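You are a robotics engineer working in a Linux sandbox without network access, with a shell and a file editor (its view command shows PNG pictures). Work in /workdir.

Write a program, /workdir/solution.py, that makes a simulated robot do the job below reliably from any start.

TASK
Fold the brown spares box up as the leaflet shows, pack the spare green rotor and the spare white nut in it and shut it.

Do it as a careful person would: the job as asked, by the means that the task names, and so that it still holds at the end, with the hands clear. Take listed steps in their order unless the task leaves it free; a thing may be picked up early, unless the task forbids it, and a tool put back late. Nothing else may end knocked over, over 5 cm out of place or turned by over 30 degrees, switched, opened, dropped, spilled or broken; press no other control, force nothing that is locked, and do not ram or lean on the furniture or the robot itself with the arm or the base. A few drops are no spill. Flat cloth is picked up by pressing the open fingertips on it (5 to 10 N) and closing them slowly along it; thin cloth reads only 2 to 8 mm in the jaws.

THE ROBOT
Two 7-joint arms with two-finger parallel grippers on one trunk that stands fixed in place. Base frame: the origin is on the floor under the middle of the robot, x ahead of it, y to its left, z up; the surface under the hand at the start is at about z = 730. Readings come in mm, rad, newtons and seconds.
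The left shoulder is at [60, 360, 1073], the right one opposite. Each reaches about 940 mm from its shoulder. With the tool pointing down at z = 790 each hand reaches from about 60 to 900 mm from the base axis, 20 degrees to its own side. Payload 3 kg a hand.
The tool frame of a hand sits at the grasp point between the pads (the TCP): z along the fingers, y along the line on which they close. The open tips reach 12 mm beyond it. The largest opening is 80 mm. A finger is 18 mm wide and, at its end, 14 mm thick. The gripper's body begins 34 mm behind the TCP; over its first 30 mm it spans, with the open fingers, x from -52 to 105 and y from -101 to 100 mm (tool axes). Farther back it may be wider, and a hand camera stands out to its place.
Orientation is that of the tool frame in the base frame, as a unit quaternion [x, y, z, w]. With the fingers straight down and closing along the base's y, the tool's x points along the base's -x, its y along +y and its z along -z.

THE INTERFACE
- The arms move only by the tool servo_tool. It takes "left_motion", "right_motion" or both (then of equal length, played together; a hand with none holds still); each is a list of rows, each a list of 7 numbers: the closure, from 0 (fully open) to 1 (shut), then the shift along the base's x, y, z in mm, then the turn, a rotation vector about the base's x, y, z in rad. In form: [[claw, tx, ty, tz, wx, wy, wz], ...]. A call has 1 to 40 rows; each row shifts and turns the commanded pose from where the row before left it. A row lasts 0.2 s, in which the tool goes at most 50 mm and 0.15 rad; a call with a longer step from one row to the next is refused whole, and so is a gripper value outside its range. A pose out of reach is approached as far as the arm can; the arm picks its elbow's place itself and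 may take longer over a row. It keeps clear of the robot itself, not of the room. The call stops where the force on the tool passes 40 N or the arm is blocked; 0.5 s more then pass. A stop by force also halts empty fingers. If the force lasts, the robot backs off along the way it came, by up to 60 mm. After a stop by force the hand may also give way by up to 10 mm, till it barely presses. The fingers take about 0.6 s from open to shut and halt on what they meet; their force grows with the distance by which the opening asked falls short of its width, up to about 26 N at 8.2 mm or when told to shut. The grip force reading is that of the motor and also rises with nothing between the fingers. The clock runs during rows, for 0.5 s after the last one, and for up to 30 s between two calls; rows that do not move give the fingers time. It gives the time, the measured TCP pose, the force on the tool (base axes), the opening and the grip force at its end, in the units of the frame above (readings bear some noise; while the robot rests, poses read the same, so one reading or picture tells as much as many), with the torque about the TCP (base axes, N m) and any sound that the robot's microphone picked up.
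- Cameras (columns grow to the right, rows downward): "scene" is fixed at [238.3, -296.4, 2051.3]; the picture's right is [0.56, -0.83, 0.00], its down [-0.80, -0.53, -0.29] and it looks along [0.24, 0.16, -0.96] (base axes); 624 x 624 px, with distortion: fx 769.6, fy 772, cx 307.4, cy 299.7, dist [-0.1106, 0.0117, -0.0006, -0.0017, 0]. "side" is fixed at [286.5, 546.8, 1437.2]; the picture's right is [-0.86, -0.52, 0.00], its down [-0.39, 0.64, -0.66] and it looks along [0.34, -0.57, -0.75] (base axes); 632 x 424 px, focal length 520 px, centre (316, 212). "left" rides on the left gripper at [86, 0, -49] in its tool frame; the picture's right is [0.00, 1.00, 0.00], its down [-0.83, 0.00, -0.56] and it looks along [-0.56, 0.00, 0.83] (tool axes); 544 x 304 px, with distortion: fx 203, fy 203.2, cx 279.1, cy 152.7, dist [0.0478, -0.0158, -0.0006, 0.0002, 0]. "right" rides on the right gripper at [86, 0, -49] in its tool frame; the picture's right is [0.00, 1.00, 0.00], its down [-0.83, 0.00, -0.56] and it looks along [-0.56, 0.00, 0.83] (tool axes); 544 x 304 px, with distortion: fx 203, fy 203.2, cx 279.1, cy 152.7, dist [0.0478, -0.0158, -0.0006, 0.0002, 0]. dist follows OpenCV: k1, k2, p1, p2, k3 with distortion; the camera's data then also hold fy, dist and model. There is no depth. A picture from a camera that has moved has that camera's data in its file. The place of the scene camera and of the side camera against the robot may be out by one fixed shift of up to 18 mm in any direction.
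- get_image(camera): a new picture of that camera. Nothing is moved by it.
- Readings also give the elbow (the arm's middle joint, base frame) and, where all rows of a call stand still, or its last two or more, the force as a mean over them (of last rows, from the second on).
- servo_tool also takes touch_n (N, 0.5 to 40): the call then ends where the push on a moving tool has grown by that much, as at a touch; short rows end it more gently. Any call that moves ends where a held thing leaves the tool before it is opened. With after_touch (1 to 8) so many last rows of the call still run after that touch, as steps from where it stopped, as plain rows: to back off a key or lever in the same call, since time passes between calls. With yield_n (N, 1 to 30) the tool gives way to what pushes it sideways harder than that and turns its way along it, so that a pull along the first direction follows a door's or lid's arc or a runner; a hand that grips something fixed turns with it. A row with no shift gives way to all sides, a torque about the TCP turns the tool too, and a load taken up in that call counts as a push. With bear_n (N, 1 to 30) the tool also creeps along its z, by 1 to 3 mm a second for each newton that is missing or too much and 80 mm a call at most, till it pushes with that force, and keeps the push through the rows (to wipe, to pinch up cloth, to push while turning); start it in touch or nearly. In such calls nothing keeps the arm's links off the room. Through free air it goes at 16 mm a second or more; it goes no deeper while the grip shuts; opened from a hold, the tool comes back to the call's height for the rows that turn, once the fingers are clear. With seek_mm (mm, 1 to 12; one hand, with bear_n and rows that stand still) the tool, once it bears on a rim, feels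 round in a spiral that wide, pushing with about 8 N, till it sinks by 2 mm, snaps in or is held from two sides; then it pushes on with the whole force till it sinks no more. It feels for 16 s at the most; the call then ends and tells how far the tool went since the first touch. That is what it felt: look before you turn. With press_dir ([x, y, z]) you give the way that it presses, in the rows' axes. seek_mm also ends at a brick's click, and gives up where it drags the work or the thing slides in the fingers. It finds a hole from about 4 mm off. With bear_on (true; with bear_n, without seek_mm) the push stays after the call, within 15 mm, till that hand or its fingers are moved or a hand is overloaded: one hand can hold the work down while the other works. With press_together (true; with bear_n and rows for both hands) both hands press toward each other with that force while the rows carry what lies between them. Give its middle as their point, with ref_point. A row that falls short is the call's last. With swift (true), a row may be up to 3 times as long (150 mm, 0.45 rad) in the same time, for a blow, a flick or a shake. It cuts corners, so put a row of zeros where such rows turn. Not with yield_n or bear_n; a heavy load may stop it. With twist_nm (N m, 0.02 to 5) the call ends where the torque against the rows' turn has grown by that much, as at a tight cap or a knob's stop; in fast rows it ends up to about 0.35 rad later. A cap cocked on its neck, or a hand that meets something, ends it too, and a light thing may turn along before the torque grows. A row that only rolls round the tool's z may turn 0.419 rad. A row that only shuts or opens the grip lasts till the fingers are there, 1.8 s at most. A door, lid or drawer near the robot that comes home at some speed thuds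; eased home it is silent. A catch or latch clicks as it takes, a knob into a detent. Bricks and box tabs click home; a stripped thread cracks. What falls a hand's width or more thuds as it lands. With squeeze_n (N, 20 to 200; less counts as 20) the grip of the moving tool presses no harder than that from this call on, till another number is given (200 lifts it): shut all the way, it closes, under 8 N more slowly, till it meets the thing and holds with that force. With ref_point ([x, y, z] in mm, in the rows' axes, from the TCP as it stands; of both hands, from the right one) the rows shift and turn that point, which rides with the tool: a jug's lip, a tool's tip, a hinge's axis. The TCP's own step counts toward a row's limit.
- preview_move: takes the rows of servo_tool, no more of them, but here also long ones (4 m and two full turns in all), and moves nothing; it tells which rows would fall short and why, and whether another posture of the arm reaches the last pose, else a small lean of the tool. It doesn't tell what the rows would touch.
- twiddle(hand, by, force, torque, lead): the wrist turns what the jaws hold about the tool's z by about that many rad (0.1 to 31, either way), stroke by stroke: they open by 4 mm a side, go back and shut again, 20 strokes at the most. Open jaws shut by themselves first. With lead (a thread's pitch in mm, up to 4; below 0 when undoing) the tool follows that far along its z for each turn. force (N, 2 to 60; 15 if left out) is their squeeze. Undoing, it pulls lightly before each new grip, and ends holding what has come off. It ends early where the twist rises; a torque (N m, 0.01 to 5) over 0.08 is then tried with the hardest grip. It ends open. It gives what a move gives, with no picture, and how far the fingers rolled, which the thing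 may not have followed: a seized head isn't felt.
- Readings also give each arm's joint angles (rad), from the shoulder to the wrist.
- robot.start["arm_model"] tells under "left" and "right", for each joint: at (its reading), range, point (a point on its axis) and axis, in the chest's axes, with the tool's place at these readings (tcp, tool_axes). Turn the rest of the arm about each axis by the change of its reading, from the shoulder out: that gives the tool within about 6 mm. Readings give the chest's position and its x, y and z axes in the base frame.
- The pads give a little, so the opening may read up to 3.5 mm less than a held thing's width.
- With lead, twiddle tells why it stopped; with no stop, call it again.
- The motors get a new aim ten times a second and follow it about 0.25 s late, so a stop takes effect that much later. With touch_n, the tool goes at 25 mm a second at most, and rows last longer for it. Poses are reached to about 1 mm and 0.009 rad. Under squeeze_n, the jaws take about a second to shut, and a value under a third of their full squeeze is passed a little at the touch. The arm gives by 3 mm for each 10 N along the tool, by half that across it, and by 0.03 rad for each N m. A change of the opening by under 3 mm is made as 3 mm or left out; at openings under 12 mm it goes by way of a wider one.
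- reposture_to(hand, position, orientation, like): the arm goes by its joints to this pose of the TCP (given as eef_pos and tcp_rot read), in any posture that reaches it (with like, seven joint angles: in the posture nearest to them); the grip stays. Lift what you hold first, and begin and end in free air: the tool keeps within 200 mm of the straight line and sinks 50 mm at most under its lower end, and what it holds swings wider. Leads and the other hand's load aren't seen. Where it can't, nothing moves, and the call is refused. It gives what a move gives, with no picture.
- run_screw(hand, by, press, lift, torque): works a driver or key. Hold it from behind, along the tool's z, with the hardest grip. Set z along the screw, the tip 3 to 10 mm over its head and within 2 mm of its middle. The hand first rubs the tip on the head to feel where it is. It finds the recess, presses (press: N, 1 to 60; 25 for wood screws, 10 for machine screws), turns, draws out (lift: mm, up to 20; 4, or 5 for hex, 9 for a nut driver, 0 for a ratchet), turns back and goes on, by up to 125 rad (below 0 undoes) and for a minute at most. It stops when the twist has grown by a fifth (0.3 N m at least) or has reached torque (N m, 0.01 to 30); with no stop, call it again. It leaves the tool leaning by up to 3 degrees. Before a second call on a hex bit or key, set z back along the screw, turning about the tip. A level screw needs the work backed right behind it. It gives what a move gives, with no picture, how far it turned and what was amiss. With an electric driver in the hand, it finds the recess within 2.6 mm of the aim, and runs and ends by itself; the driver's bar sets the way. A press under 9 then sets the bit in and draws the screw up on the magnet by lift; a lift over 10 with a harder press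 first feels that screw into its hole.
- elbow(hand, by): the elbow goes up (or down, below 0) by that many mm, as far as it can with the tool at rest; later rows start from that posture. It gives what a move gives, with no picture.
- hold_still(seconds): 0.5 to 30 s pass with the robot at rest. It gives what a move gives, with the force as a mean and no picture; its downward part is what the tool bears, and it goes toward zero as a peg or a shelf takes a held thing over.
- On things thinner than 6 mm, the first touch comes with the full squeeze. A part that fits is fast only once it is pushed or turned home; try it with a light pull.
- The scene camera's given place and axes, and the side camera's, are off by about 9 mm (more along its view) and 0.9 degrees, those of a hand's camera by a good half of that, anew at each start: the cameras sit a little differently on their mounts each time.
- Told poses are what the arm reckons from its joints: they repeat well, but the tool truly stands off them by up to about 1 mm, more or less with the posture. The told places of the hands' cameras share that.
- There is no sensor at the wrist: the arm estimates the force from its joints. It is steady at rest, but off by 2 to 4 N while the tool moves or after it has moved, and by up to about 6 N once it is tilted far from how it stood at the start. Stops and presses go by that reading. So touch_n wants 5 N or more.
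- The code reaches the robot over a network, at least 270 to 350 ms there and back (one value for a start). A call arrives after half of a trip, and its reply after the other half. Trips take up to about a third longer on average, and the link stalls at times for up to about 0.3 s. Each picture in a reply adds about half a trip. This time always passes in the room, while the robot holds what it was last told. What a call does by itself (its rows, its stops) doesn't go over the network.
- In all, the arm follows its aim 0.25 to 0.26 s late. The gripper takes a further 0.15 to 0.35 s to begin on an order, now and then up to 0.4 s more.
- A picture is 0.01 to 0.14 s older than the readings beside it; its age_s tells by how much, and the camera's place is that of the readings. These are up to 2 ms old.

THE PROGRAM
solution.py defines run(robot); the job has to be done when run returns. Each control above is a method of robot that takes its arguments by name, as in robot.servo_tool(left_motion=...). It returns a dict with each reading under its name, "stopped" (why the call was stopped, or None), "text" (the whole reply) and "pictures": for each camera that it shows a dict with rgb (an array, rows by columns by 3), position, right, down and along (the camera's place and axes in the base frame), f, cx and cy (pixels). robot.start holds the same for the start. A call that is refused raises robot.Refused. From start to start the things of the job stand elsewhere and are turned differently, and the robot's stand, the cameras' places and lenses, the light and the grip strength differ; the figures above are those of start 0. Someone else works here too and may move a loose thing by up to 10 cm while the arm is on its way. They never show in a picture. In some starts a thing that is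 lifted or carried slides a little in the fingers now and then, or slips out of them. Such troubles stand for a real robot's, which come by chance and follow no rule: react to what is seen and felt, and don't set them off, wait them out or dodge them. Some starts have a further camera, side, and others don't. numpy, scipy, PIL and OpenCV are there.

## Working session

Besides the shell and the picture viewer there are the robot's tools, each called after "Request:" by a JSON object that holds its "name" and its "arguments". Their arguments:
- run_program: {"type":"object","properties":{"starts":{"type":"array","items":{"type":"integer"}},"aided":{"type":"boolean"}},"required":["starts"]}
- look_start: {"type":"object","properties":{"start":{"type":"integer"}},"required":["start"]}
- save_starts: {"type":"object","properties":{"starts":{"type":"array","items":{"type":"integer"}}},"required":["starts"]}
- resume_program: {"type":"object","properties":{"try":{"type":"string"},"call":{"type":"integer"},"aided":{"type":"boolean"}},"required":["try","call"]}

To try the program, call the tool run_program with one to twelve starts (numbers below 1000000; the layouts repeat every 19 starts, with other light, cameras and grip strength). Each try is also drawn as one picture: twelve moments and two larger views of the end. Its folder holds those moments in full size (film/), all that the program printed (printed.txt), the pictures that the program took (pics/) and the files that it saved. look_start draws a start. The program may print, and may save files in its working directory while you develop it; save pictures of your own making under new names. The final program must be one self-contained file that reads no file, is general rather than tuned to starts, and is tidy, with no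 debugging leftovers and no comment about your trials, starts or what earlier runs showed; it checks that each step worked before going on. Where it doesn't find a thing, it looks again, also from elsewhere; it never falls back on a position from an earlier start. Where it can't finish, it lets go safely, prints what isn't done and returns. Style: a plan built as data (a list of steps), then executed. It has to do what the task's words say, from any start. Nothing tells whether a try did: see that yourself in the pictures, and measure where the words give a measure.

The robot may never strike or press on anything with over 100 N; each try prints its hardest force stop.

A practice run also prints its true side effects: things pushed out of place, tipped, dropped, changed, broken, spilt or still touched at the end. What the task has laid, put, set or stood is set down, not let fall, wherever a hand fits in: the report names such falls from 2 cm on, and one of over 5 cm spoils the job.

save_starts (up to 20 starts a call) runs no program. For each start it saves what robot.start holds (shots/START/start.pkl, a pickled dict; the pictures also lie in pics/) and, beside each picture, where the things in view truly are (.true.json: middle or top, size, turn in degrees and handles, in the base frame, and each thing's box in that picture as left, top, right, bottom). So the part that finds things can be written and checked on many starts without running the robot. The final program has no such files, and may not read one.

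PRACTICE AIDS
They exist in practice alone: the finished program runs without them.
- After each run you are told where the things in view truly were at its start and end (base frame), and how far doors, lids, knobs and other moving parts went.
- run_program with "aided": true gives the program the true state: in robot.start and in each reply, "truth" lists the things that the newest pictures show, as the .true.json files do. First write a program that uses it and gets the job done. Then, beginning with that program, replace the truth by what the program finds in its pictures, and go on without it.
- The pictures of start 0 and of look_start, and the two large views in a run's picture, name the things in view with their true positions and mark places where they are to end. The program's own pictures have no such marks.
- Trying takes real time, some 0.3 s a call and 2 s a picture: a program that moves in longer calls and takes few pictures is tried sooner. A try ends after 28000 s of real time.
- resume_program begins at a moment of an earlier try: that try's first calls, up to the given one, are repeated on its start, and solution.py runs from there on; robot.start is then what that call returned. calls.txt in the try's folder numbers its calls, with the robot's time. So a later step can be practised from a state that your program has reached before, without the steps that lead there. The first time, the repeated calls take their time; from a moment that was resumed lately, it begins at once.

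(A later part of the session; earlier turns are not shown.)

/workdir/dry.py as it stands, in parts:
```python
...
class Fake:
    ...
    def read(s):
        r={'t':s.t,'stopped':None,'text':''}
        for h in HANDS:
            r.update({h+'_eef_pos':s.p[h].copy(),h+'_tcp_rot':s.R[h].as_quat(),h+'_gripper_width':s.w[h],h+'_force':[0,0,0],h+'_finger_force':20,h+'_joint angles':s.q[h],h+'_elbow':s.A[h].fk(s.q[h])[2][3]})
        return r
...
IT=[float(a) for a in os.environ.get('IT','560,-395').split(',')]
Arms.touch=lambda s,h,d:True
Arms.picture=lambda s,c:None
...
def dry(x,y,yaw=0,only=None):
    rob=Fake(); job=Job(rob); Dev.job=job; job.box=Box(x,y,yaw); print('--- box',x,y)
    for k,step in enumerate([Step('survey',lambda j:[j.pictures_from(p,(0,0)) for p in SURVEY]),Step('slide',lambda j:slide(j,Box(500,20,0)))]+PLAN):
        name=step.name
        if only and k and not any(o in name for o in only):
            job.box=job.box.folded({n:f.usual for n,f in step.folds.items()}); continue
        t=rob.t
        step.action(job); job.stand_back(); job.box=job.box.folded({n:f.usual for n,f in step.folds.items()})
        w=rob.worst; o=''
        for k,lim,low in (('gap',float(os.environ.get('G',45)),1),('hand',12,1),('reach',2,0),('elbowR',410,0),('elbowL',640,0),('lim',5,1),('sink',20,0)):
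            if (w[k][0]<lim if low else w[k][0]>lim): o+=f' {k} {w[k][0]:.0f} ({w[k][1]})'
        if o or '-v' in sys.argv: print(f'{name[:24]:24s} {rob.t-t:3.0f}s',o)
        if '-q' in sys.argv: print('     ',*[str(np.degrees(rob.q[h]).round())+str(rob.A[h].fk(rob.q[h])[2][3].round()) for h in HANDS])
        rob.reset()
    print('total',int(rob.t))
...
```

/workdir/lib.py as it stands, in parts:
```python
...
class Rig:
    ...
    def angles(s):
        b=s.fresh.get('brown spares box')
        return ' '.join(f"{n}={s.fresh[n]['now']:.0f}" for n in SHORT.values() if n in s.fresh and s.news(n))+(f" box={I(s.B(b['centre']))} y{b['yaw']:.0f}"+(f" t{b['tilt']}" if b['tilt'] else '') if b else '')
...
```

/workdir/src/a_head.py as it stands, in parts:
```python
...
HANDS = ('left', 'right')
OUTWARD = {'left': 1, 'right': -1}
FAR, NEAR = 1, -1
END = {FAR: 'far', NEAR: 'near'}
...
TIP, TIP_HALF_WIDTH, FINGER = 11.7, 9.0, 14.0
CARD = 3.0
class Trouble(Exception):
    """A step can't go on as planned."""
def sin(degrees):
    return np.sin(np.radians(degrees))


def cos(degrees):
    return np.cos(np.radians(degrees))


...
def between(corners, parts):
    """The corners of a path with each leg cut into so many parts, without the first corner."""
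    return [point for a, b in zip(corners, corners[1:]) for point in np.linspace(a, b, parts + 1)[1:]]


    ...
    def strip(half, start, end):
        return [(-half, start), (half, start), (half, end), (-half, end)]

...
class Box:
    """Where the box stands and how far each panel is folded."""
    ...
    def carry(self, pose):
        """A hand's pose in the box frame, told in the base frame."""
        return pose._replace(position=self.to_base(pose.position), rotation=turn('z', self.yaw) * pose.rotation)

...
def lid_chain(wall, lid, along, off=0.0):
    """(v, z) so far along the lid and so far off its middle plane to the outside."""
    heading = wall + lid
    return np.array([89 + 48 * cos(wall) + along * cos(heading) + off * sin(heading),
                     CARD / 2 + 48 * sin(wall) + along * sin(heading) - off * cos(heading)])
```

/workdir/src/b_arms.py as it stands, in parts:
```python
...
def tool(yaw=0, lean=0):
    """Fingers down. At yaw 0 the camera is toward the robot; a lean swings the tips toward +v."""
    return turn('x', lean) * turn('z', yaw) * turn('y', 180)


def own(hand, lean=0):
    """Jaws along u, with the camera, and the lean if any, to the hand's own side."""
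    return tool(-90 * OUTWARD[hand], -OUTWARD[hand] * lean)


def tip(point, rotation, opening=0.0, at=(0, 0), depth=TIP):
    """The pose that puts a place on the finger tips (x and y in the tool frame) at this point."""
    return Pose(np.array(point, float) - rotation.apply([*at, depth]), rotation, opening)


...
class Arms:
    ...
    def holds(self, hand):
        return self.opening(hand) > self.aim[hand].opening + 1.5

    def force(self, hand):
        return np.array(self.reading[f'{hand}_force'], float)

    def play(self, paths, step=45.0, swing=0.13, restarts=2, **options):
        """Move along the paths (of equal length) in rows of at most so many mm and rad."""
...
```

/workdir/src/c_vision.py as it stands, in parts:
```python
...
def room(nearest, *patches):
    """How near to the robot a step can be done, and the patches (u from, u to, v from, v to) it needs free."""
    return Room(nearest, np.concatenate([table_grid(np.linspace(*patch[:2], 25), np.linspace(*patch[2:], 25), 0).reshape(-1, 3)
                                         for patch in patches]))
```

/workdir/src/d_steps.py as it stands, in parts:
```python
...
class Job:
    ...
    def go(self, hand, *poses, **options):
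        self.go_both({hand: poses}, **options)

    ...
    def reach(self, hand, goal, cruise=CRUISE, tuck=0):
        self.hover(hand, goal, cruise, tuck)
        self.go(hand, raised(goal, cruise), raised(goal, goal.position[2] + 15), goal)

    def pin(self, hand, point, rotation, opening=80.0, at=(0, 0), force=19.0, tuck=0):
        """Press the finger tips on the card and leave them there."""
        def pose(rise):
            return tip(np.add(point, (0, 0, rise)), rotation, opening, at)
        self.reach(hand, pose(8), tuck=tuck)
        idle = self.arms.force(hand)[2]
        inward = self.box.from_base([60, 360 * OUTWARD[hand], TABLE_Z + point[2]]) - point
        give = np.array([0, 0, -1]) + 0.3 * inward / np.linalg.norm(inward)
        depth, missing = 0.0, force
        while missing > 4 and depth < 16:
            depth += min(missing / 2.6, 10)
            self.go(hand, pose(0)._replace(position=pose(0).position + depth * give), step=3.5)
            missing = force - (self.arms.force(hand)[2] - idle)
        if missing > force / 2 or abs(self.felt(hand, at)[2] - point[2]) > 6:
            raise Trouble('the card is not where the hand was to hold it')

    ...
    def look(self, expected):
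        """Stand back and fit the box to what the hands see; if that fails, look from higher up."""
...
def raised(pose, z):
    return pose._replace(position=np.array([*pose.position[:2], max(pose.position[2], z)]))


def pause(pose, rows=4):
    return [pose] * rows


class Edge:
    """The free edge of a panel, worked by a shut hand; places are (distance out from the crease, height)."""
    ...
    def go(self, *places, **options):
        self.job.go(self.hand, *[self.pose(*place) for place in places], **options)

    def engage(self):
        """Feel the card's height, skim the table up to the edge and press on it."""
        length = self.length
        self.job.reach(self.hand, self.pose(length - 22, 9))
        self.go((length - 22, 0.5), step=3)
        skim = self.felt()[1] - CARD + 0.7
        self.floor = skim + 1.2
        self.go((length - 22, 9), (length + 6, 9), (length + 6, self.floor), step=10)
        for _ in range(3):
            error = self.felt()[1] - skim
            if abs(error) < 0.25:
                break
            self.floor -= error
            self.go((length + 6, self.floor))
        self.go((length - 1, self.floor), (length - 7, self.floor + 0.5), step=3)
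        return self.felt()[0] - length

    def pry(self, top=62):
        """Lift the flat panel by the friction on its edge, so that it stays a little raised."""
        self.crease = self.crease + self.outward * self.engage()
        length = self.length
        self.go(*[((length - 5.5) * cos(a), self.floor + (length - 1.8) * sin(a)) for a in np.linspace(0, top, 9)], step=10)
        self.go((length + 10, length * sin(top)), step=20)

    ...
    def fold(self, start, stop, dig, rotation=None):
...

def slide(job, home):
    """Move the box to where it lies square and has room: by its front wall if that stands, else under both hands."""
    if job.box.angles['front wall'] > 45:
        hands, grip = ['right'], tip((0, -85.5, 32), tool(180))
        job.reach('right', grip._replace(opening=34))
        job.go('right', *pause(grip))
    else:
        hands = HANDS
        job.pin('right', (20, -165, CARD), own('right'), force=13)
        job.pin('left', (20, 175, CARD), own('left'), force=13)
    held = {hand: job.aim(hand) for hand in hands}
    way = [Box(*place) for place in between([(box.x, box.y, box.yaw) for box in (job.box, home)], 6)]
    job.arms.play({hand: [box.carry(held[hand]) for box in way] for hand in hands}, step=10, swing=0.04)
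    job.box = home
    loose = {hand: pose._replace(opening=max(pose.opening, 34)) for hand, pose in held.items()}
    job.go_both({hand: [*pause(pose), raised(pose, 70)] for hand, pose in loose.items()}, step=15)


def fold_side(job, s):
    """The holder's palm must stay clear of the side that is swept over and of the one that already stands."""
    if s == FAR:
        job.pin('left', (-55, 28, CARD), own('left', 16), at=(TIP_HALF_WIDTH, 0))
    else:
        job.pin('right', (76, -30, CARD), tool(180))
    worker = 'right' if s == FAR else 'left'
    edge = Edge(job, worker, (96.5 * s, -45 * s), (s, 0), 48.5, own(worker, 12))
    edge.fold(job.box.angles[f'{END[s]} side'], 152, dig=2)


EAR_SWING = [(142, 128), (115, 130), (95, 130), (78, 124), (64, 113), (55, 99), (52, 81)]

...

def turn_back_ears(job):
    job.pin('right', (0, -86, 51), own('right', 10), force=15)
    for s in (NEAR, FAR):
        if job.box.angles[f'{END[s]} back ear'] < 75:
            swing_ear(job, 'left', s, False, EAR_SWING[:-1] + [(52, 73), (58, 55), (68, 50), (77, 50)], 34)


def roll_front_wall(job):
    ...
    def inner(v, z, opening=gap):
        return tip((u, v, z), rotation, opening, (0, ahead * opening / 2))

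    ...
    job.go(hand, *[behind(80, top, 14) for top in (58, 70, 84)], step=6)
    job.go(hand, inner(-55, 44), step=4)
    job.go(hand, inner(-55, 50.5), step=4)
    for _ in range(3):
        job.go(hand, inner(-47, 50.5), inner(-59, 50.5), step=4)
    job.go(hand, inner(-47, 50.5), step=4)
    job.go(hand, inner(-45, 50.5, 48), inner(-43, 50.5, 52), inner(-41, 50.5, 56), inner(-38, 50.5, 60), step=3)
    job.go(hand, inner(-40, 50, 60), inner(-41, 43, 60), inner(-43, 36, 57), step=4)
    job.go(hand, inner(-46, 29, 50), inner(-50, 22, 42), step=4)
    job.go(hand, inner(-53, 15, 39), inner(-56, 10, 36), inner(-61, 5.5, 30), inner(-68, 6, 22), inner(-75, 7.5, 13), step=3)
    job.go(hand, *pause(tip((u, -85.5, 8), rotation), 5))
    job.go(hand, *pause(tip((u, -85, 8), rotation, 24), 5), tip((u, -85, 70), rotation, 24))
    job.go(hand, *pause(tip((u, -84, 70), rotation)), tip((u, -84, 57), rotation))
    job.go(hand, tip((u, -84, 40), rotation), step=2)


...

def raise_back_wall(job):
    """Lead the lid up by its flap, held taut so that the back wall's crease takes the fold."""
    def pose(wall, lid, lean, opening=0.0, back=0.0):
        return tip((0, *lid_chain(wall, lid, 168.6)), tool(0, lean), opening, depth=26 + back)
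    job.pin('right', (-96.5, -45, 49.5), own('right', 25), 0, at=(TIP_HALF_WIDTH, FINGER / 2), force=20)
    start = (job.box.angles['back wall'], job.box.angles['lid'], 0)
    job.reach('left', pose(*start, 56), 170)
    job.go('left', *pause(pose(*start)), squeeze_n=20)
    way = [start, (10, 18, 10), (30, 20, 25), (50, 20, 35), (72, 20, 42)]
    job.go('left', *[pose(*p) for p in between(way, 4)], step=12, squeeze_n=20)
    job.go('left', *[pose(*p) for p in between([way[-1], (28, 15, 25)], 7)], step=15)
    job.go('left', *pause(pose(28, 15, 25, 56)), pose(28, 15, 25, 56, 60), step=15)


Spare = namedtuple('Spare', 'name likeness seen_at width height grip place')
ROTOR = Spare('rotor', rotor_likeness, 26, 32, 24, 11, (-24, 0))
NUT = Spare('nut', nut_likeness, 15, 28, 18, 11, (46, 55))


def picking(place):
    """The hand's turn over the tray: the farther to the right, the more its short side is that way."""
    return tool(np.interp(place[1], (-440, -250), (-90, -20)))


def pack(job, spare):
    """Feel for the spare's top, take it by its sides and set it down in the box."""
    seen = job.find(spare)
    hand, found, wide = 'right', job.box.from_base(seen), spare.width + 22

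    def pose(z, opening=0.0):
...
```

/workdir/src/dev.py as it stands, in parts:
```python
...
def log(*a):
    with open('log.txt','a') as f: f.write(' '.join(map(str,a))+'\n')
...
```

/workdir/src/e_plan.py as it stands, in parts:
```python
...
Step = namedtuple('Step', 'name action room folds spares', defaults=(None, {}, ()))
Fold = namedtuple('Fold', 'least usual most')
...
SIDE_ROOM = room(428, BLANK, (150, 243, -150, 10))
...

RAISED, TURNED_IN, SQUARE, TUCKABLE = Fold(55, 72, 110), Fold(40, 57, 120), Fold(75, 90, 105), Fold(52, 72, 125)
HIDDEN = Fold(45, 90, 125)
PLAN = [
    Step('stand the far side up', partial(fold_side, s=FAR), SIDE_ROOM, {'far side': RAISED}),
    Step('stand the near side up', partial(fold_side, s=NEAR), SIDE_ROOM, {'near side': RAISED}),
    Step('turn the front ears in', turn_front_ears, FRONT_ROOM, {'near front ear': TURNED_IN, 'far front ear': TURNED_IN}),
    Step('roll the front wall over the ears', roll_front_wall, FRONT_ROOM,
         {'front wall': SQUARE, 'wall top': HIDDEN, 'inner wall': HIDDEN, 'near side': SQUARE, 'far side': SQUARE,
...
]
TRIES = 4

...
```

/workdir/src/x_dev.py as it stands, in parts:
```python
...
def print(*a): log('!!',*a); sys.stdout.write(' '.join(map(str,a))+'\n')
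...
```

```bash
cd /workdir && python3 - <<'E'
p='src/d_steps.py'; s=open(p).read()
a=s.index('def slide('); b=s.index('EAR_SWING =')
s=s[:a]+'''def slide(job, home):
    """Take the box by a wall that stands and move it to where it lies square and has room."""
    if job.box.angles['front wall'] > 75:
        hand, grip, wide = 'right', tip((0, -85.5, 32), tool(180)), 34
    else:
        hand, grip, wide = 'left', tip((-96.5, 20, 26), own('left')), 60
    job.reach(hand, grip._replace(opening=wide))
    job.go(hand, *pause(grip))
    if not job.arms.holds(hand):
        raise Trouble('the fingers missed the wall')
    way = [Box(*place) for place in between([(box.x, box.y, box.yaw) for box in (job.box, home)], 6)]
    job.arms.play({hand: [box.carry(grip) for box in way]}, step=15, swing=0.06)
    job.box = home
    job.go(hand, *pause(grip._replace(opening=wide)), raised(grip._replace(opening=wide), 80), step=15)


def fold_side(job, s):
    """The holder's palm must stay clear of the side that is swept over and of the one that already stands."""
    if s == NEAR:
        job.pin('right', (55, -28, CARD), own('right', 16), at=(TIP_HALF_WIDTH, 0))
    else:
        job.pin('left', (-76, 30, CARD), tool())
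    worker = 'right' if s == FAR else 'left'
    edge = Edge(job, worker, (96.5 * s, -45 * s), (s, 0), 48.5, own(worker, 12))
    edge.fold(job.box.angles[f'{END[s]} side'], 152, dig=2)


'''+s[b:]
s=s.replace("force=19.0, tuck=0)","force=24.0, tuck=0)")
s=s.replace("(length - 7, self.floor + 0.5), step=3)","(length - 6, self.floor + 0.5), step=3)")
s=s.replace("def pry(self, top=62):","def pry(self, top=56):")
s=s.replace("self.go(*[((length - 5.5) * cos(a), self.floor + (length - 1.8) * sin(a)) for a in np.linspace(0, top, 9)], step=10)",
 "self.go(*[(length * cos(a) - 4 - 5 * sin(a), self.floor + (length - 1.8) * sin(a)) for a in np.linspace(0, top, 9)], step=10)")
s=s.replace("11, (-24, 0))","11, (-27, 0))").replace("11, (46, 55))","11, (56, 0))")
a=s.index('def raise_back_wall('); b=s.index('Spare = ')
s=s[:a]+'''def raise_back_wall(job):
    """Lead the lid up by its flap, held taut so that the back wall's crease takes the fold."""
    def pose(wall, lid, lean, opening=0.0, back=0.0):
        return tip((-25, *lid_chain(wall, lid, 168.6)), tool(0, lean), opening, depth=26 + back)

    def lead(*way):
        job.go('left', *[pose(*folds) for folds in between(way, 4)], step=12, squeeze_n=20)

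    def let_go(folds):
        job.go('left', *pause(pose(*folds, 56)), pose(*folds, 56, 60), step=15)

    job.pin('right', (-96.5, -35, 49.5), own('right', 25), 0, at=(TIP_HALF_WIDTH, FINGER / 2), force=22)
    start, trial, top, rest = (job.box.angles['back wall'], job.box.angles['lid'], 0), (28, 20, 24), (70, 20, 41), (28, 15, 25)
    job.reach('left', pose(*start, 56), 170)
    job.go('left', *pause(pose(*start)), squeeze_n=20)
    idle = job.arms.force('left')
    lead(start, (10, 18, 10), trial)
    if np.linalg.norm(job.arms.force('left') - idle) > 10:
        lead(trial, (2, 12, 5))
        let_go((2, 12, 5))
        job.look({'lid': 8})
        turn_back_ears(job, again=True)
        raise Trouble('a back ear was in the way')
    lead(trial, (50, 20, 35), top)
    lead(top, (50, 18, 33), rest)
    let_go(rest)


'''+s[b:]
s=s.replace("def turn_back_ears(job):","def turn_back_ears(job, again=False):").replace("        if job.box.angles[f'{END[s]} back ear'] < 75:","        if again or job.box.angles[f'{END[s]} back ear'] < 78:")
s=s.replace("inner(-75, 7.5, 13), step=3)","inner(-75, 7.5, 13), step=3,\n           restarts=4)").replace("inner(-50, 22, 42), step=4)","inner(-50, 22, 42), step=4, restarts=4)")
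open(p,'w').write(s)
p='src/e_plan.py'; s=open(p).read()
s=s.replace("""    Step('stand the far side up', partial(fold_side, s=FAR), SIDE_ROOM, {'far side': RAISED}),
    Step('stand the near side up', partial(fold_side, s=NEAR), SIDE_ROOM, {'near side': RAISED}),
""","""    Step('stand the near side up', partial(fold_side, s=NEAR), None, {'near side': RAISED}),
    Step('stand the far side up', partial(fold_side, s=FAR), SIDE_ROOM, {'far side': RAISED}),
""").replace("TRIES = 4","TRIES = 5").replace("Fold(75, 90, 105)","Fold(78, 90, 105)")
open(p,'w').write(s)
s=open('dry.py').read()
s=s.replace("Step('slide',lambda j:slide(j,Box(500,20,0)))]+PLAN","PLAN[0],Step('slide',lambda j:slide(j,Box(500,20,0,j.box.angles)))]+PLAN[1:]").replace("Arms.touch=","Arms.holds=lambda s,h:traceback.extract_stack()[-2].name=='slide'\nArms.touch=")
open('dry.py','w').write(s)
E
./B; python3 dry.py 409,-62,-19 422,-3,-21 467,1,24 474,76,14 582,-29,32 591,-103,-16 641,-5,3 611,74,-8 "near side" slide | grep -v "total\|survey";  python3 dry.py 490,20 "far side" raise pack -v;  python3 dry.py 490,20 | grep -v "total\|survey"
```

```text
--- box 409.0 -62.0
stand the near side up    36s  sink 23 (flyr<stand_back)
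slide                     19s  sink 42 (flyr<stand_back)
--- box 422.0 -3.0
stand the near side up    36s  sink 33 (flyr<pin)
slide                     19s  sink 43 (flyr<stand_back)
--- box 467.0 1.0
stand the near side up    36s  gap 34 (sweep:l7/knob)
slide                     19s  gap 29 (reach:l7/knob)
--- box 474.0 76.0
slide                     18s  gap 33 (lift_off:l7/knob)
--- box 582.0 -29.0
stand the near side up    36s  gap 2 (sweep:l6/knob)
slide                     19s  gap -3 (reach:l7/knob)
--- box 591.0 -103.0
--- box 641.0 -5.0
stand the near side up    36s  gap 42 (sweep:l7/knob)
--- box 611.0 74.0
--- box 490.0 20.0
survey                    18s  sink 52 (flyl<pictures_from)
stand the far side up     36s  hand 10 (sweep)
pack the rotor            29s  sink 29 (flyr<seen_from)
pack the nut              28s  sink 29 (flyr<seen_from)
raise the back wall       33s 
total 143
--- box 490.0 20.0
stand the far side up     36s  gap 44 (sweep:l6/knob) hand 10 (sweep)
roll the front wall over  69s  hand 3 (roll_front_wall) elbowR 411 (roll_front_wall)
pack the rotor            29s  sink 29 (flyr<seen_from)
pack the nut              28s  sink 29 (flyr<seen_from)
shut the lid              38s  elbowL 656 (shut_lid)
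```

```bash
cd /workdir && python3 - <<'E'
p='src/d_steps.py'; s=open(p).read()
a=s.index('def fold_side('); b=s.index('EAR_SWING =')
s=s[:a]+'''def fold_side(job, s):
    """The holder's palm must stay clear of the side that is swept over and of the one that already stands."""
    if s == NEAR:
        worker, holder = near_side_hands(job.box)
        job.pin(holder, (55, 28 * OUTWARD[holder], CARD), own(holder, 16), at=(TIP_HALF_WIDTH, 0))
    else:
        worker = 'right'
        job.pin('left', (-76, 30, CARD), tool())
    edge = Edge(job, worker, (96.5 * s, 45 * OUTWARD[worker]), (s, 0), 48.5, own(worker, 12))
    edge.fold(job.box.angles[f'{END[s]} side'], 152, dig=2)


'''+s[b:]
s=s.replace('''def slide(job, home):''','''def near_side_hands(box):
    """The hand that reaches the near side without crossing the other arm, and the other one."""
    return HANDS if box.yaw < 8 else HANDS[::-1]


def slide(job, home):''')
s=s.replace('''        hand, grip, wide = 'left', tip((-96.5, 20, 26), own('left')), 60
''','''        hand = near_side_hands(job.box)[0]
        grip, wide = tip((-96.5, 20 * OUTWARD[hand], 26), own(hand)), 60
''')
open(p,'w').write(s)
E
./B; python3 dry.py 467,1,24 474,76,14 582,-29,32 430,-60,9 430,-60,7 "near side" slide | grep -v "total\|survey"
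```

```text
--- box 467.0 1.0
--- box 474.0 76.0
--- box 582.0 -29.0
--- box 430.0 -60.0
stand the near side up    36s  reach 2 (flyr<engage) lim 3 (reachr4)
--- box 430.0 -60.0
```

Request:
{"name": "run_program", "arguments": {"starts": [10,18], "aided": true}}

```text
start 10: the program ran to its end; ended at 559 s after 259 calls; force stops 2, the hardest at 40 N; side effects: none; picture: runs/084_start10/film.png
truly, at the start (base frame, mm): brown spares box middle [409.0, -62.0, 731.0], turned -19.0 degrees; spare green rotor middle [390.0, -334.0, 746.0], turned 105.0 degrees; brown spares box inside top [410.0, -60.0, 733.0], turned -19.0 degrees; spare white nut middle [481.0, -363.0, 743.0], turned 75.0 degrees; brown spares box right side middle [524.0, -101.0, 731.0], turned to 0.0 degrees (shut 90.0, open 0.0); brown spares box right back ear middle [560.0, 6.0, 731.0], turned to 0.0 degrees (shut 90.0, open 0.0); brown spares box back wall middle [446.0, 45.0, 731.0], turned to -0.0 degrees (shut 90.0, open 0.0); brown spares box front wall middle [373.0, -169.0, 731.0], turned to -0.0 degrees (shut 90.0, open 0.0); brown spares box right front ear middle [486.0, -210.0, 731.0], turned to -0.0 degrees (shut 90.0, open 0.0); grey tray middle [421.0, -348.0, 735.0], turned 75.0 degrees; brown spares box right lid wing middle [587.0, 115.0, 731.0], turned to 0.0 degrees (shut 90.0, open 0.0); brown spares box lid middle [481.0, 147.0, 731.0], turned to 0.0 degrees (shut 90.0, open 0.0); brown spares box left side middle [295.0, -23.0, 731.0], turned to 0.0 degrees (shut 90.0, open 0.0); brown spares box left back ear middle [332.0, 84.0, 731.0], turned to 0.0 degrees (shut 90.0, open 0.0); brown spares box wall top middle [364.0, -195.0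, 731.0], turned to -0.0 degrees (shut 90.0, open 0.0); brown spares box inner wall middle [355.0, -221.0, 731.0], turned to 0.0 degrees (shut 90.0, open 0.0)
truly, at the end (base frame, mm): brown spares box middle [488.0, 21.0, 732.0], turned 0.0 degrees; spare green rotor middle [390.0, -334.0, 746.0], turned 105.0 degrees; brown spares box inside top [488.0, 22.0, 733.0], turned 0.0 degrees; spare white nut middle [481.0, -363.0, 743.0], turned 75.0 degrees; brown spares box left lid wing middle [380.0, 245.0, 739.0], turned to 25.3 degrees (shut 90.0, open 0.0); brown spares box wall top middle [488.0, -100.0, 771.0], turned to 50.1 degrees (shut 90.0, open 0.0); brown spares box inner wall middle [488.0, -77.0, 783.0], turned to 59.7 degrees (shut 90.0, open 0.0); brown spares box lid middle [489.0, 242.0, 731.0], turned to 0.0 degrees (shut 90.0, open 0.0); brown spares box lid flap middle [489.0, 345.0, 732.0], turned to 0.0 degrees (shut 90.0, open 0.0); brown spares box front wall middle [488.0, -85.0, 750.0], turned to 48.9 degrees (shut 90.0, open 0.0); brown spares box right front ear middle [560.0, -70.0, 760.0], turned to 80.3 degrees (shut 90.0, open 0.0); brown spares box left back ear middle [415.0, 107.0, 759.0], turned to 88.9 degrees (shut 90.0, open 0.0); brown spares box left front ear middle [417.0, -70.0, 759.0], turned to 79.9 degrees (shut 90.0, open 0.0); brown spares box back wall middle [489.0, 134.0, 732.0], turned to -0.0 degrees (shut 90.0, open 0.0); brown spares box right lid wing middle [581.0, 245.0, 750.0], turned to 91.0 degrees (shut 90.0, open 0.0); brown spares box right side middle [588.0, 20.0, 755.0], turned to 81.5 degrees (shut 90.0, open 0.0)
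truly, parts that move: brown spares box right side turns from 90 (shut) to 0 (open) degrees: 0 at the start, 0 to 141.8 on the way, 81.5 at the end; brown spares box right back ear turns from 90 (shut) to 0 (open) degrees: 0 at the start, -12.8 to 172 on the way, 89.7 at the end; brown spares box back wall turns from 90 (shut) to 0 (open) degrees: -0 at the start, -1.7 to -0 on the way, -0 at the end; brown spares box front wall turns from 90 (shut) to 0 (open) degrees: -0 at the start, -0 to 90.5 on the way, 48.9 at the end; brown spares box right front ear turns from 90 (shut) to 0 (open) degrees: -0 at the start, -12.8 to 125.7 on the way, 80.3 at the end; brown spares box right lid wing turns from 90 (shut) to 0 (open) degrees: 0 at the start, 0 to 172 on the way, 91 at the end; brown spares box lid turns from 90 (shut) to 0 (open) degrees: 0 at the start, -0.7 to 0.1 on the way, 0 at the end; brown spares box left side turns from 90 (shut) to 0 (open) degrees: 0 at the start, 0 to 148.1 on the way, 81.6 at the end
While trying to bend the near wing up: a pose is out of reach
Stopped: a pose is out of reach. Not done: bend the near wing up; bend the flap up; pack the rotor; pack the nut; raise the back wall; shut the lid.

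start 18: the program ran to its end; ended at 642 s after 271 calls; force stops 0; side effects: none; picture: runs/084_start18/film.png
truly, at the start (base frame, mm): brown spares box middle [582.0, -29.0, 731.0], turned 32.0 degrees; spare green rotor middle [496.0, -350.0, 746.0], turned 123.0 degrees; brown spares box inside top [581.0, -28.0, 733.0], turned 32.0 degrees; spare white nut middle [592.0, -351.0, 743.0], turned 93.0 degrees; brown spares box back wall middle [521.0, 67.0, 731.0], turned to -0.0 degrees (shut 90.0, open 0.0); brown spares box left back ear middle [420.0, 2.0, 731.0], turned to 0.0 degrees (shut 90.0, open 0.0); brown spares box lid middle [464.0, 158.0, 731.0], turned to 0.0 degrees (shut 90.0, open 0.0); brown spares box left lid wing middle [369.0, 102.0, 731.0], turned to 0.0 degrees (shut 90.0, open 0.0); brown spares box left side middle [480.0, -93.0, 731.0], turned to 0.0 degrees (shut 90.0, open 0.0); brown spares box right back ear middle [624.0, 131.0, 731.0], turned to 0.0 degrees (shut 90.0, open 0.0); brown spares box right lid wing middle [556.0, 220.0, 731.0], turned to 0.0 degrees (shut 90.0, open 0.0); brown spares box right side middle [684.0, 35.0, 731.0], turned to 0.0 degrees (shut 90.0, open 0.0); brown spares box lid flap middle [409.0, 246.0, 731.0], turned to 0.0 degrees (shut 90.0, open 0.0); brown spares box front wall middle [642.0, -125.0, 731.0], turned to -0.0 degrees (shut 90.0, open 0.0); brown spares box left front ear middle [541.0, -190.0, 731.0], turned to -0.0 degrees (shut 90.0, open 0.0); grey tray middle [530.0, -354.0, 735.0], turned 93.0 degrees
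truly, at the end (base frame, mm): brown spares box middle [510.0, 6.0, 731.0], turned -2.0 degrees; spare green rotor middle [476.0, 9.0, 745.0], turned 160.0 degrees; brown spares box inside top [510.0, 8.0, 733.0], turned -2.0 degrees; spare white nut middle [567.0, 3.0, 742.0], turned 129.0 degrees; brown spares box wall top middle [507.0, -80.0, 780.0], turned to 89.4 degrees (shut 90.0, open 0.0); brown spares box front wall middle [507.0, -83.0, 756.0], turned to 89.4 degrees (shut 90.0, open 0.0); brown spares box inner wall middle [507.0, -76.0, 756.0], turned to 89.7 degrees (shut 90.0, open 0.0); brown spares box lid flap middle [507.0, -72.0, 754.0], turned to 87.3 degrees (shut 90.0, open 0.0); brown spares box right front ear middle [574.0, -82.0, 756.0], turned to 89.6 degrees (shut 90.0, open 0.0); brown spares box left front ear middle [439.0, -77.0, 756.0], turned to 89.6 degrees (shut 90.0, open 0.0); brown spares box lid middle [510.0, 12.0, 777.0], turned to 92.7 degrees (shut 90.0, open 0.0); brown spares box right lid wing middle [602.0, 6.0, 758.0], turned to 91.1 degrees (shut 90.0, open 0.0); brown spares box left lid wing middle [419.0, 12.0, 758.0], turned to 91.1 degrees (shut 90.0, open 0.0); brown spares box right side middle [607.0, 2.0, 756.0], turned to 89.4 degrees (shut 90.0, open 0.0); brown spares box left side middle [413.0, 9.0, 756.0], turned to 89.4 degrees (shut 90.0, open 0.0); brown spares box back wall middle [513.0, 95.0, 756.0], turned to 89.2 degrees (shut 90.0, open 0.0)
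truly, parts that move: brown spares box back wall turns from 90 (shut) to 0 (open) degrees: -0 at the start, -0.2 to 90.5 on the way, 89.2 at the end; brown spares box left back ear turns from 90 (shut) to 0 (open) degrees: 0 at the start, -15.8 to 172 on the way, 89.5 at the end; brown spares box lid turns from 90 (shut) to 0 (open) degrees: 0 at the start, 0 to 92.7 on the way, 92.7 at the end; brown spares box left lid wing turns from 90 (shut) to 0 (open) degrees: 0 at the start, 0 to 172 on the way, 91.1 at the end; brown spares box left side turns from 90 (shut) to 0 (open) degrees: 0 at the start, 0 to 143.2 on the way, 89.4 at the end; brown spares box right back ear turns from 90 (shut) to 0 (open) degrees: 0 at the start, -10.4 to 172 on the way, 89.8 at the end; brown spares box right lid wing turns from 90 (shut) to 0 (open) degrees: 0 at the start, 0 to 172 on the way, 91.1 at the end; brown spares box right side turns from 90 (shut) to 0 (open) degrees: 0 at the start, 0 to 140.7 on the way, 89.4 at the end
The box is folded, packed and shut.
```

```bash
cd /workdir; cat > my/S <<'E'
#!/usr/bin/env python3
# summary of the newest n runs (or those matching a pattern); only steps with something to note unless -a
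import sys,glob,os,re
a=[x for x in sys.argv[1:] if x!='-a'] or ['1']
ds=sorted(glob.glob('/workdir/runs/*'),key=lambda d:(d.split('/')[-1][:3],os.path.getmtime(d)))
ds=ds[-int(a[0]):] if len(a[0])<3 else [d for d in ds if d.split('/')[-1].startswith(a[0])]
for d in ds:
    print(d.split('/')[-1]); out=[['survey']]
    for l in open(d+'/log.txt'):
        l=l.strip()
        if l.startswith('== slide'): out[-1].append(l[3:])
        elif l.startswith('=='): out.append([l[3:].replace(' the ',' ')[:18]])
        elif l.startswith('>> spot'):
            if 'None' in l: out[-1].append(l[3:])
        elif l.startswith('>>'): out[-1].append(l[3:].replace('clicks ','c').replace('at ','@'))
        elif l.startswith('!!'): out[-1].append(re.sub(r'While trying to [^:]*:','',l)[:70])
        elif l.startswith('['):
            t,w=l.split()[:2]
            m=re.search(r'stopped in row \d+ \((\w+) hand\): (?:the force on the tool passed its limit at (\d+)|(?!the force on the tool changed)(.{30}))',l)
            if m: out[-1].append(f'{t}{w}:STOP {m[1][0]}{m[2] or m[3]}')
            for k in ('OOR','thud','leant'):
                if k in l: out[-1].append(f'{t}{w}:{k}')
    for o in out:
        if '-a' in sys.argv or len(o)>2 or o is out[-1]: print('  ',' | '.join(o)[:int(os.environ.get('C',400))])
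E
my/S 2
```

```text
084_start10
   stand near side up | [40]pry:STOP r40 | @409,-63 y-19.9 err -1.7,0.9,0.0 LS=0(1) q0.99 c0 | [87]pry:STOP r40 | @413,-66 y-21.0 err -1.3,1.1,-0.3 LS=0(3) q0.99 c0 | @415,-67 y-21.7 err -0.8,0.6,0.1 LS=21(74) q0.98 c0 | @415,-68 y-22.0 err -1.9,1.2,-0.2 LS=77(80) q0.96 c0
   stand far side up | slide to 460,5 [-13, -20, 30] | @459,5 y-0.3 err -2.1,1.2,-0.3 q0.96 c0 | @457,4 y-0.9 err -2.5,1.0,-0.3 RS=69(74) q0.85 c0
   turn back ears in | slide to 490,20 [15, -40, 4] | @490,23 y0.1 err 1.1,-0.3,0.1 q0.73 c0 | @490,18 y0.1 err 1.7,-3.4,0.6 LB=80(89) RB=85(90) q0.70 c0
   bend near wing up | [544]sweep:OOR | !!  a pose is out of reach | [545]lift_off:OOR | [546]lift_off:OOR | [549]lift_off:OOR | [554]hover:OOR | [554]lift_off:OOR | [556]lift_off:OOR | [558]lift_off:OOR | !! Stopped: a pose is out of reach. Not done: bend the near wing up; b
084_start18
   stand far side up | slide to 510,20 [-31, -31, -20] | @510,19 y-0.1 err -0.1,-0.5,-0.1 q0.97 c0 | @508,17 y-0.9 err -0.1,-0.0,-0.2 RS=70(73) q0.89 c0
   shut lid | @510,6 y-2.0 err -0.2,-0.4,0.3 BW=96(89) LID=85(93) q0.96 c2 | !! The box is folded, packed and shut.
```

```bash
cd /workdir && L=runs/084_start10/log.txt; sed -n '1,/== stand the far/p' $L | grep "pin\|engage\|pry" | cut -c1-150 | head -24; sed -n '/== roll the front/,/== turn the back/p' $L | grep "pin\|roll_front\|engage\|>>" | cut -c1-170 | sed 's/roll_front_wall//'; sed -n '/== bend the near/,$p' $L | cut -c1-220 | head -24; my/D 520 550 084_start10 | cut -c1-100
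```

```text
[26] pin  R 55,-24,16 e 1,0,9 F 1,-3,19 | box=2,0 y0
[27] pin  R 55,-24,16 e 2,1,11 F 0,0,24 | box=2,0 y0
[33] engage  L -138,48,16 e -1,0,5 F -1,2,14 | box=2,0 y0
[35] engage  L -165,48,15 e 0,0,0 F 0,2,0 | box=2,0 y0
[36] engage  L -165,48,14 e 0,0,0 F 0,2,-1 | box=2,0 y0
[38] engage  L -156,47,15 e -3,0,0 F -8,2,1 | box=2,0 y0
[40] pry  L -153,48,22 e -27,0,-31 F -1,1,1 (r F -1,1,0) stopped in row 5 (right hand): the force on the tool passed its limit at 40 N | box=4,-2 y-1
[41] pry  R 56,-24,16 e 3,1,11 F 0,-1,27 | box=5,-1 y-1
[43] pry  L -126,48,53 e 0,0,0 F 0,1,-1 | box=5,-1 y-1
[44] pry  L -166,48,52 e 0,1,0 F 0,1,0 | box=5,-1 y-1
[73] pin  R 54,-24,16 e 1,1,9 F -1,-3,20 | box=2,0 y-0
[80] engage  L -137,48,17 e 0,1,5 F -1,2,14 | box=2,0 y-0
[82] engage  L -165,47,16 e 0,-1,0 F -1,0,0 | box=2,0 y-0
[83] engage  L -165,47,14 e 0,0,0 F 0,1,-1 | box=2,0 y-0
[85] engage  L -156,48,14 e -3,0,0 F -7,2,2 | box=2,0 y-0
[87] pry  L -151,48,29 e -24,1,-24 F 0,0,-1 (r F -1,1,-1) stopped in row 6 (right hand): the force on the tool passed its limit at 40 N | LS=3 box=7,-
[89] pry  R 55,-24,16 e 2,0,9 F 2,-2,22 | box=7,-2 y-1
[90] pry  L -126,47,53 e 0,0,0 F 0,1,0 | box=7,-2 y-1
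[92] pry  L -166,47,52 e 0,0,1 F 2,0,1 | box=7,-2 y-1
[120] pin  R 54,-24,16 e 1,1,9 F -2,-1,21 | box=2,-1 y0
[127] engage  L -137,47,17 e 0,0,5 F -2,3,14 | LS=-0 box=2,-1 y0
[129] engage  L -165,47,16 e 0,0,0 F 0,1,0 | LS=3 box=2,-1 y0
[130] engage  L -165,47,14 e 0,0,0 F 0,2,0 | box=2,-1 y0
[131] engage  L -155,48,14 e -2,0,0 F -7,0,1 | box=2,-1 y-0
[329] pin  L -18,121,15 e 1,-1,9 F -1,5,27 | box=2,-1 y0
[336] engage  R -1,-186,15 e -1,0,2 F -3,-3,8 | box=2,-1 y0
[338] engage  R 0,-214,14 e 0,0,1 F 0,0,0 | box=2,-1 y0
[339] engage  R 0,-214,12 e 0,0,1 F -1,1,-1 | box=2,-1 y0
[341] engage  R -1,-204,12 e -1,-2,0 F -1,-4,0 | box=2,-1 y0
[343]   R -1,-187,66 e -1,-2,0 F -2,-3,-1 | FW=21 WT=12 IW=11 box=2,-1 y0
[345]   R -1,-214,20 e -1,0,0 F -1,1,-1 | FW=3 WT=-1 IW=-1 box=2,-1 y0
[348]   R 50,-236,16 e 0,0,1 F 0,-1,-1 w44.4 | box=2,-1 y0
[351]   R 50,-226,32 e 0,-4,0 F 1,-8,0 w43.2 | FW=10 WT=3 IW=2 box=2,-1 y0
[353]   R 50,-185,83 e 0,-1,0 F 0,-4,1 w43.7 | FW=24 WT=38 IW=15 LS=79 box=2,-1 y0
[356]   R 49,-125,100 e -1,0,1 F -1,-2,2 w44.2 | FW=59 WT=53 IW=11 RS=64 RF=74 LS=76 LF=80 box=2,-1 y0
[357]   R 49,-96,95 e -1,0,1 F -3,-2,3 w44.2 | FW=79 RF=96 LF=87 box=2,-1 y0
[360]   R 49,-79,68 e -1,3,5 F -5,3,8 w45.1 | FW=86 WT=71 IW=18 RS=81 RF=121 LS=84 LF=102 box=2,-1 y0
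[361]   R 50,-75,60 e 0,2,5 F -4,1,9 w44.6 | FW=88 WT=80 RS=91 RF=126 LS=88 box=2,-1 y0
[362]   R 49,-77,64 e -1,0,2 F -2,0,3 w44.4 | FW=87 IW=14 RS=87 RF=111 LF=90 box=2,-1 y0
[364]   R 50,-79,65 e 0,2,3 F 1,2,4 w44.9 | FW=81 WT=83 RF=97 LF=89 box=2,-1 y0
[366]   R 50,-79,64 e 0,2,2 F 2,3,3 w44.9 | FW=78 WT=86 IW=15 RF=89 box=2,-1 y0
[368]   R 49,-78,64 e -1,3,2 F 0,3,4 w44.9 | box=2,-1 y0
[370]   R 49,-69,63 e -1,0,1 F 0,-1,1 w44.4 | FW=86 WT=83 IW=12 RF=94 LF=91 box=2,-1 y0
[372]   R 49,-68,63 e -1,0,1 F 1,-1,2 w60.0 | FW=88 WT=81 box=2,-1 y0
[374]   R 49,-71,49 e -1,1,2 F 1,2,3 w57.4 | FW=86 WT=93 IW=18 RS=90 RF=90 LS=90 LF=89 box=2,-1 y0
[376]   R 49,-71,36 e -1,0,2 F 0,-1,5 w42.0 | FW=89 WT=98 IW=31 box=2,-1 y0
[380]   R 49,-84,19 e -1,-3,0 F -1,-5,0 w14.2 | WT=70 IW=103 RS=88 box=2,-1 y0
[381]   R 50,-86,20 e 0,-1,0 F -2,-4,-2 w9.1 | IW=109 box=2,-1 y0
[384]   R 50,-86,82 e 0,-1,1 F 0,0,0 w24.2 | LS=88 box=2,-1 y0
[386]   R 50,-83,69 e 0,1,0 F 0,1,-1 | box=2,-1 y0
[389]   R 50,-83,64 e 0,1,12 F -8,-5,30 | box=2,-1 y0
>> at 459,4 y-0.5 err 0.3,1.1,0.2 FW=84(90) WT=119(70) IW=68(108) LS=85(88) RS=89(88) LF=85(90) RF=85(90) q0.91 clicks 0
== bend the near wing up
  reposture
[523] reach  R 15,175,25 e 0,0,0 F 0,0,0 w70.1 | box=-1,3 y-0
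[525] pin  R 15,174,17 e 2,1,9 F 0,0,14 w69.8 | box=-1,3 y-0
[526] pin  R 15,174,17 e 2,2,13 F 0,-1,21 w69.8 | box=-1,3 y-0
[529] fly  L -125,270,125 e 0,0,0 F -2,2,0 | box=-1,3 y-0
[533] reach  L -125,270,20 e 0,0,0 F 0,1,1 | box=-1,3 y-0
[535] engage  L -126,270,17 e -1,-1,5 F -3,-2,16 | box=-1,3 y-0
[536] engage  L -154,271,16 e -1,0,0 F 0,-1,0 | box=-1,3 y-0
[538] engage  L -153,271,14 e 0,0,0 F 0,0,-1 | box=-1,3 y-0
[539] engage  L -145,271,14 e -4,0,0 F -9,2,3 | box=-1,3 y-0
[542] pry  L -123,271,47 e -4,0,0 F -9,4,5 | LW=57 box=-1,2 y-1
[543] pry  L -155,270,45 e 0,0,0 F -2,1,0 | LW=25 box=-1,2 y-1
[544] sweep  L -156,270,47 e -2,0,30 F -2,0,1 left hand OOR: row 1 (row 1: the arm would meet the robot's body; short by 15.0 mm and 0.0 rad) | box=-1,2 y-1
!! While trying to bend the near wing up: a pose is out of reach
[545] lift_off  L -155,270,47 e 0,-80,-78 F -2,1,1 R 12,171,42 e 0,-1,-83 F -1,0,-1 w70.1 left hand OOR: row 1 (row 1: the arm would meet the robot's body; short by 26.0 mm and 0.0 rad) | box=-2,2 y-1
[546] lift_off  L -155,270,47 e 0,-25,-78 F -2,1,1 left hand OOR: row 1 (row 1: the arm would meet the robot's body; short by 41.0 mm and 0.0 rad) | box=-2,2 y-1
[548] lift_off  R 12,147,127 e 0,1,2 F -1,1,0 w70.1 | box=-2,2 y-1
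[549] lift_off  L -155,270,47 e 0,-25,-78 F -2,2,0 left hand OOR: row 1 (row 1: the arm would meet the robot's body; short by 41.0 mm and 0.0 rad) | box=-2,2 y-1
[550] lift_off  R 13,122,128 e 1,1,3 F -1,1,0 w70.1 | box=-2,2 y-1
  reposture
[554] hover  L -155,270,47 e 0,0,-78 F -1,1,0 left hand OOR: row 1 (row 1: the arm would meet the robot's body; short by 39.0 mm and 0.0 rad) | box=-2,2 y-1
[554] lift_off  L -155,270,47 e 0,-80,-78 F -1,1,0 R 20,-140,192 e 0,0,0 F 0,0,0 w70.1 left hand OOR: row 1 (row 1: the arm would meet the robot's body; short by 39.0 mm and 0.0 rad) | box=-2,2 y-1
[556] lift_off  L -155,270,47 e 0,-25,-78 F -1,1,0 left hand OOR: row 1 (row 1: the arm would meet the robot's body; short by 41.0 mm and 0.0 rad) | box=-2,2 y-1
523.0 reach | [509.8, 317.9, 922.1] F -1,0,0 q -89,30,92,143,-43,47,-54 | [503.6, 194.6, 755.1] F 0,
524.9 pin | [509.7, 317.7, 922.2] F -1,0,0 q -89,30,92,143,-43,47,-54 | [503.1, 193.6, 746.7] F 0,0,
526.1 pin | [509.6, 317.7, 922.3] F -1,0,0 q -89,30,92,143,-43,47,-54 | [503.1, 193.6, 746.6] F 0,-1
529.2 fly | [362.5, 288.0, 855.0] F -2,2,0 q -109,27,100,171,-44,22,-55 | [503.1, 193.6, 746.6] F -1
533.2 reach | [362.1, 288.3, 750.5] F 0,1,1 q -26,23,21,167,-29,-8,-67 | [503.1, 193.6, 746.6] F -1,
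534.6 engage | [361.5, 287.6, 746.7] F -3,-2,16 q -23,24,19,166,-28,-9,-67 | [503.1, 193.6, 746.6] F
536.5 engage | [333.6, 288.0, 745.7] F -0,-1,-0 q -19,23,16,171,-27,-13,-68 | [503.1, 193.6, 746.6] 
537.5 engage | [334.0, 288.3, 744.4] F -0,-0,-1 q -19,24,15,170,-27,-14,-69 | [503.1, 193.6, 746.6] 
539.4 engage | [342.2, 288.1, 744.4] F -9,2,3 q -21,24,17,169,-28,-11,-68 | [503.1, 193.6, 746.6] F 
542.0 pry | [364.4, 288.6, 777.2] F -9,4,5 q -44,19,38,168,-33,-1,-64 | [505.6, 192.7, 746.2] F 3,0,
543.3 pry | [331.8, 287.9, 775.3] F -2,1,0 q -37,16,31,173,-33,-7,-64 | [505.6, 192.7, 746.2] F 3,0,
544.3 sweep | [331.6, 287.7, 777.3] F -2,0,1 q -40,16,33,173,-34,-6,-63 | [505.6, 192.7, 746.2] F 3,
545.4 lift_off | [331.8, 287.8, 777.0] F -2,1,1 q -40,16,34,173,-34,-6,-63 | [500.5, 190.6, 772.3] F
546.4 lift_off | [331.7, 287.6, 777.1] F -2,1,1 q -40,16,33,173,-34,-6,-63 | [501.4, 191.4, 773.9] F
547.8 lift_off | [331.7, 287.4, 777.1] F -2,2,-0 q -40,16,34,173,-34,-6,-63 | [500.9, 166.7, 856.8] 
548.9 lift_off | [331.8, 287.6, 777.1] F -2,2,-0 q -40,16,33,173,-34,-6,-63 | [500.9, 166.7, 856.9] 
```

```bash
cd /workdir && cat my/looks.py | head -50; cat my/v3.py | head -30
```

```text
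import sys; sys.path.insert(0,'/workdir')
import glob,pickle,numpy as np,cv2
from PIL import Image
def looks(pat,tag=None):
    for f in sorted(glob.glob(f'/workdir/runs/{pat}/look*.pkl')):
        d=pickle.load(open(f,'rb'))
        if tag is None or d['tag']==tag: d['file']=f[14:]; yield d
def sheet(ims,cols,name,scale=1):
    h=max(i.shape[0] for i in ims); w=max(i.shape[1] for i in ims); rows=-(-len(ims)//cols); S=np.zeros((rows*h,cols*w,3),'u1')
    for k,i in enumerate(ims):
        if i.ndim==2: i=np.dstack([i]*3)
        S[k//cols*h:k//cols*h+i.shape[0],k%cols*w:k%cols*w+i.shape[1]]=i
    if scale!=1: S=cv2.resize(S,None,fx=scale,fy=scale,interpolation=cv2.INTER_AREA if scale<1 else cv2.INTER_CUBIC)
    Image.fromarray(S).save(f'/workdir/my/{name}.png')
from v2 import *
CAL=pickle.load(open('cal.pkl','rb'))
D=[]
for s in range(19,29):
    M,C=CAL[s]; r,=looks(f'078_start{s}','rotor'); n,=looks(f'078_start{s}','nut'); u,=looks(f'078_start{s}','survey')
    D+=[(s,k,View(p,M[1],C[1]),np.array(r['truth']['spare white nut']['centre'])) for k,p in enumerate([r['pics'][0],n['pics'][0],u['pics'][1]])]
def mk(ri,ro,lo,hi,cap):
  def f(view,pixels):
    plain = view.read(((abs(view.red + 0.16) < 0.12) & (view.yellow < -0.1)).astype('f4') * view.clear, pixels)
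    blue = view.read(view.shade - view.yellow, pixels)
    contrast = np.sort(np.clip(ring(blue, ri) - ring(blue, ro), -0.3, cap), 0)[lo:hi].mean(0)
    return cv2.GaussianBlur(ring(plain, 6).mean(0) * ring(view.read(view.clear, pixels), 21).min(0) * contrast, (0, 0), 3) / 0.15
  return f
for a in [(7,21,1,7,.7),(7,24,0,4,.7),(6,27,0,4,.7),(6,27,0,2,.7),(6,27,0,6,.8),(4,24,0,6,.9)]:
    T=[];F=[];E=[];ims=[]
    for s,k,v,c in D:
        spot(v,mk(*a),(520,-150,746),(260,400)); S=spot.last.copy(); i,j=int(c[0]-260),int(c[1]+550); w=S[i-12:i+13,j-12:j+13]
        if k<2 or v.read(v.clear,v.project(c[None,None]+[[[0,0,0],[-25,-25,0],[25,-25,0]]])).min()>.9: T.append((round(float(w.max()),1),s,k))
        if k==1: E.append(np.hypot(*(np.array(np.unravel_index(w.argmax(),w.shape))-12)))
        S[i-25:i+25,j-25:j+25]=0; i,j=np.unravel_index(S.argmax(),S.shape); F.append((round(float(S.max()),1),s,k,int(i+260),int(j-550)))
    print(a,sorted(T)[:4],sorted(F)[-3:],f'{max(E):.1f}')
```

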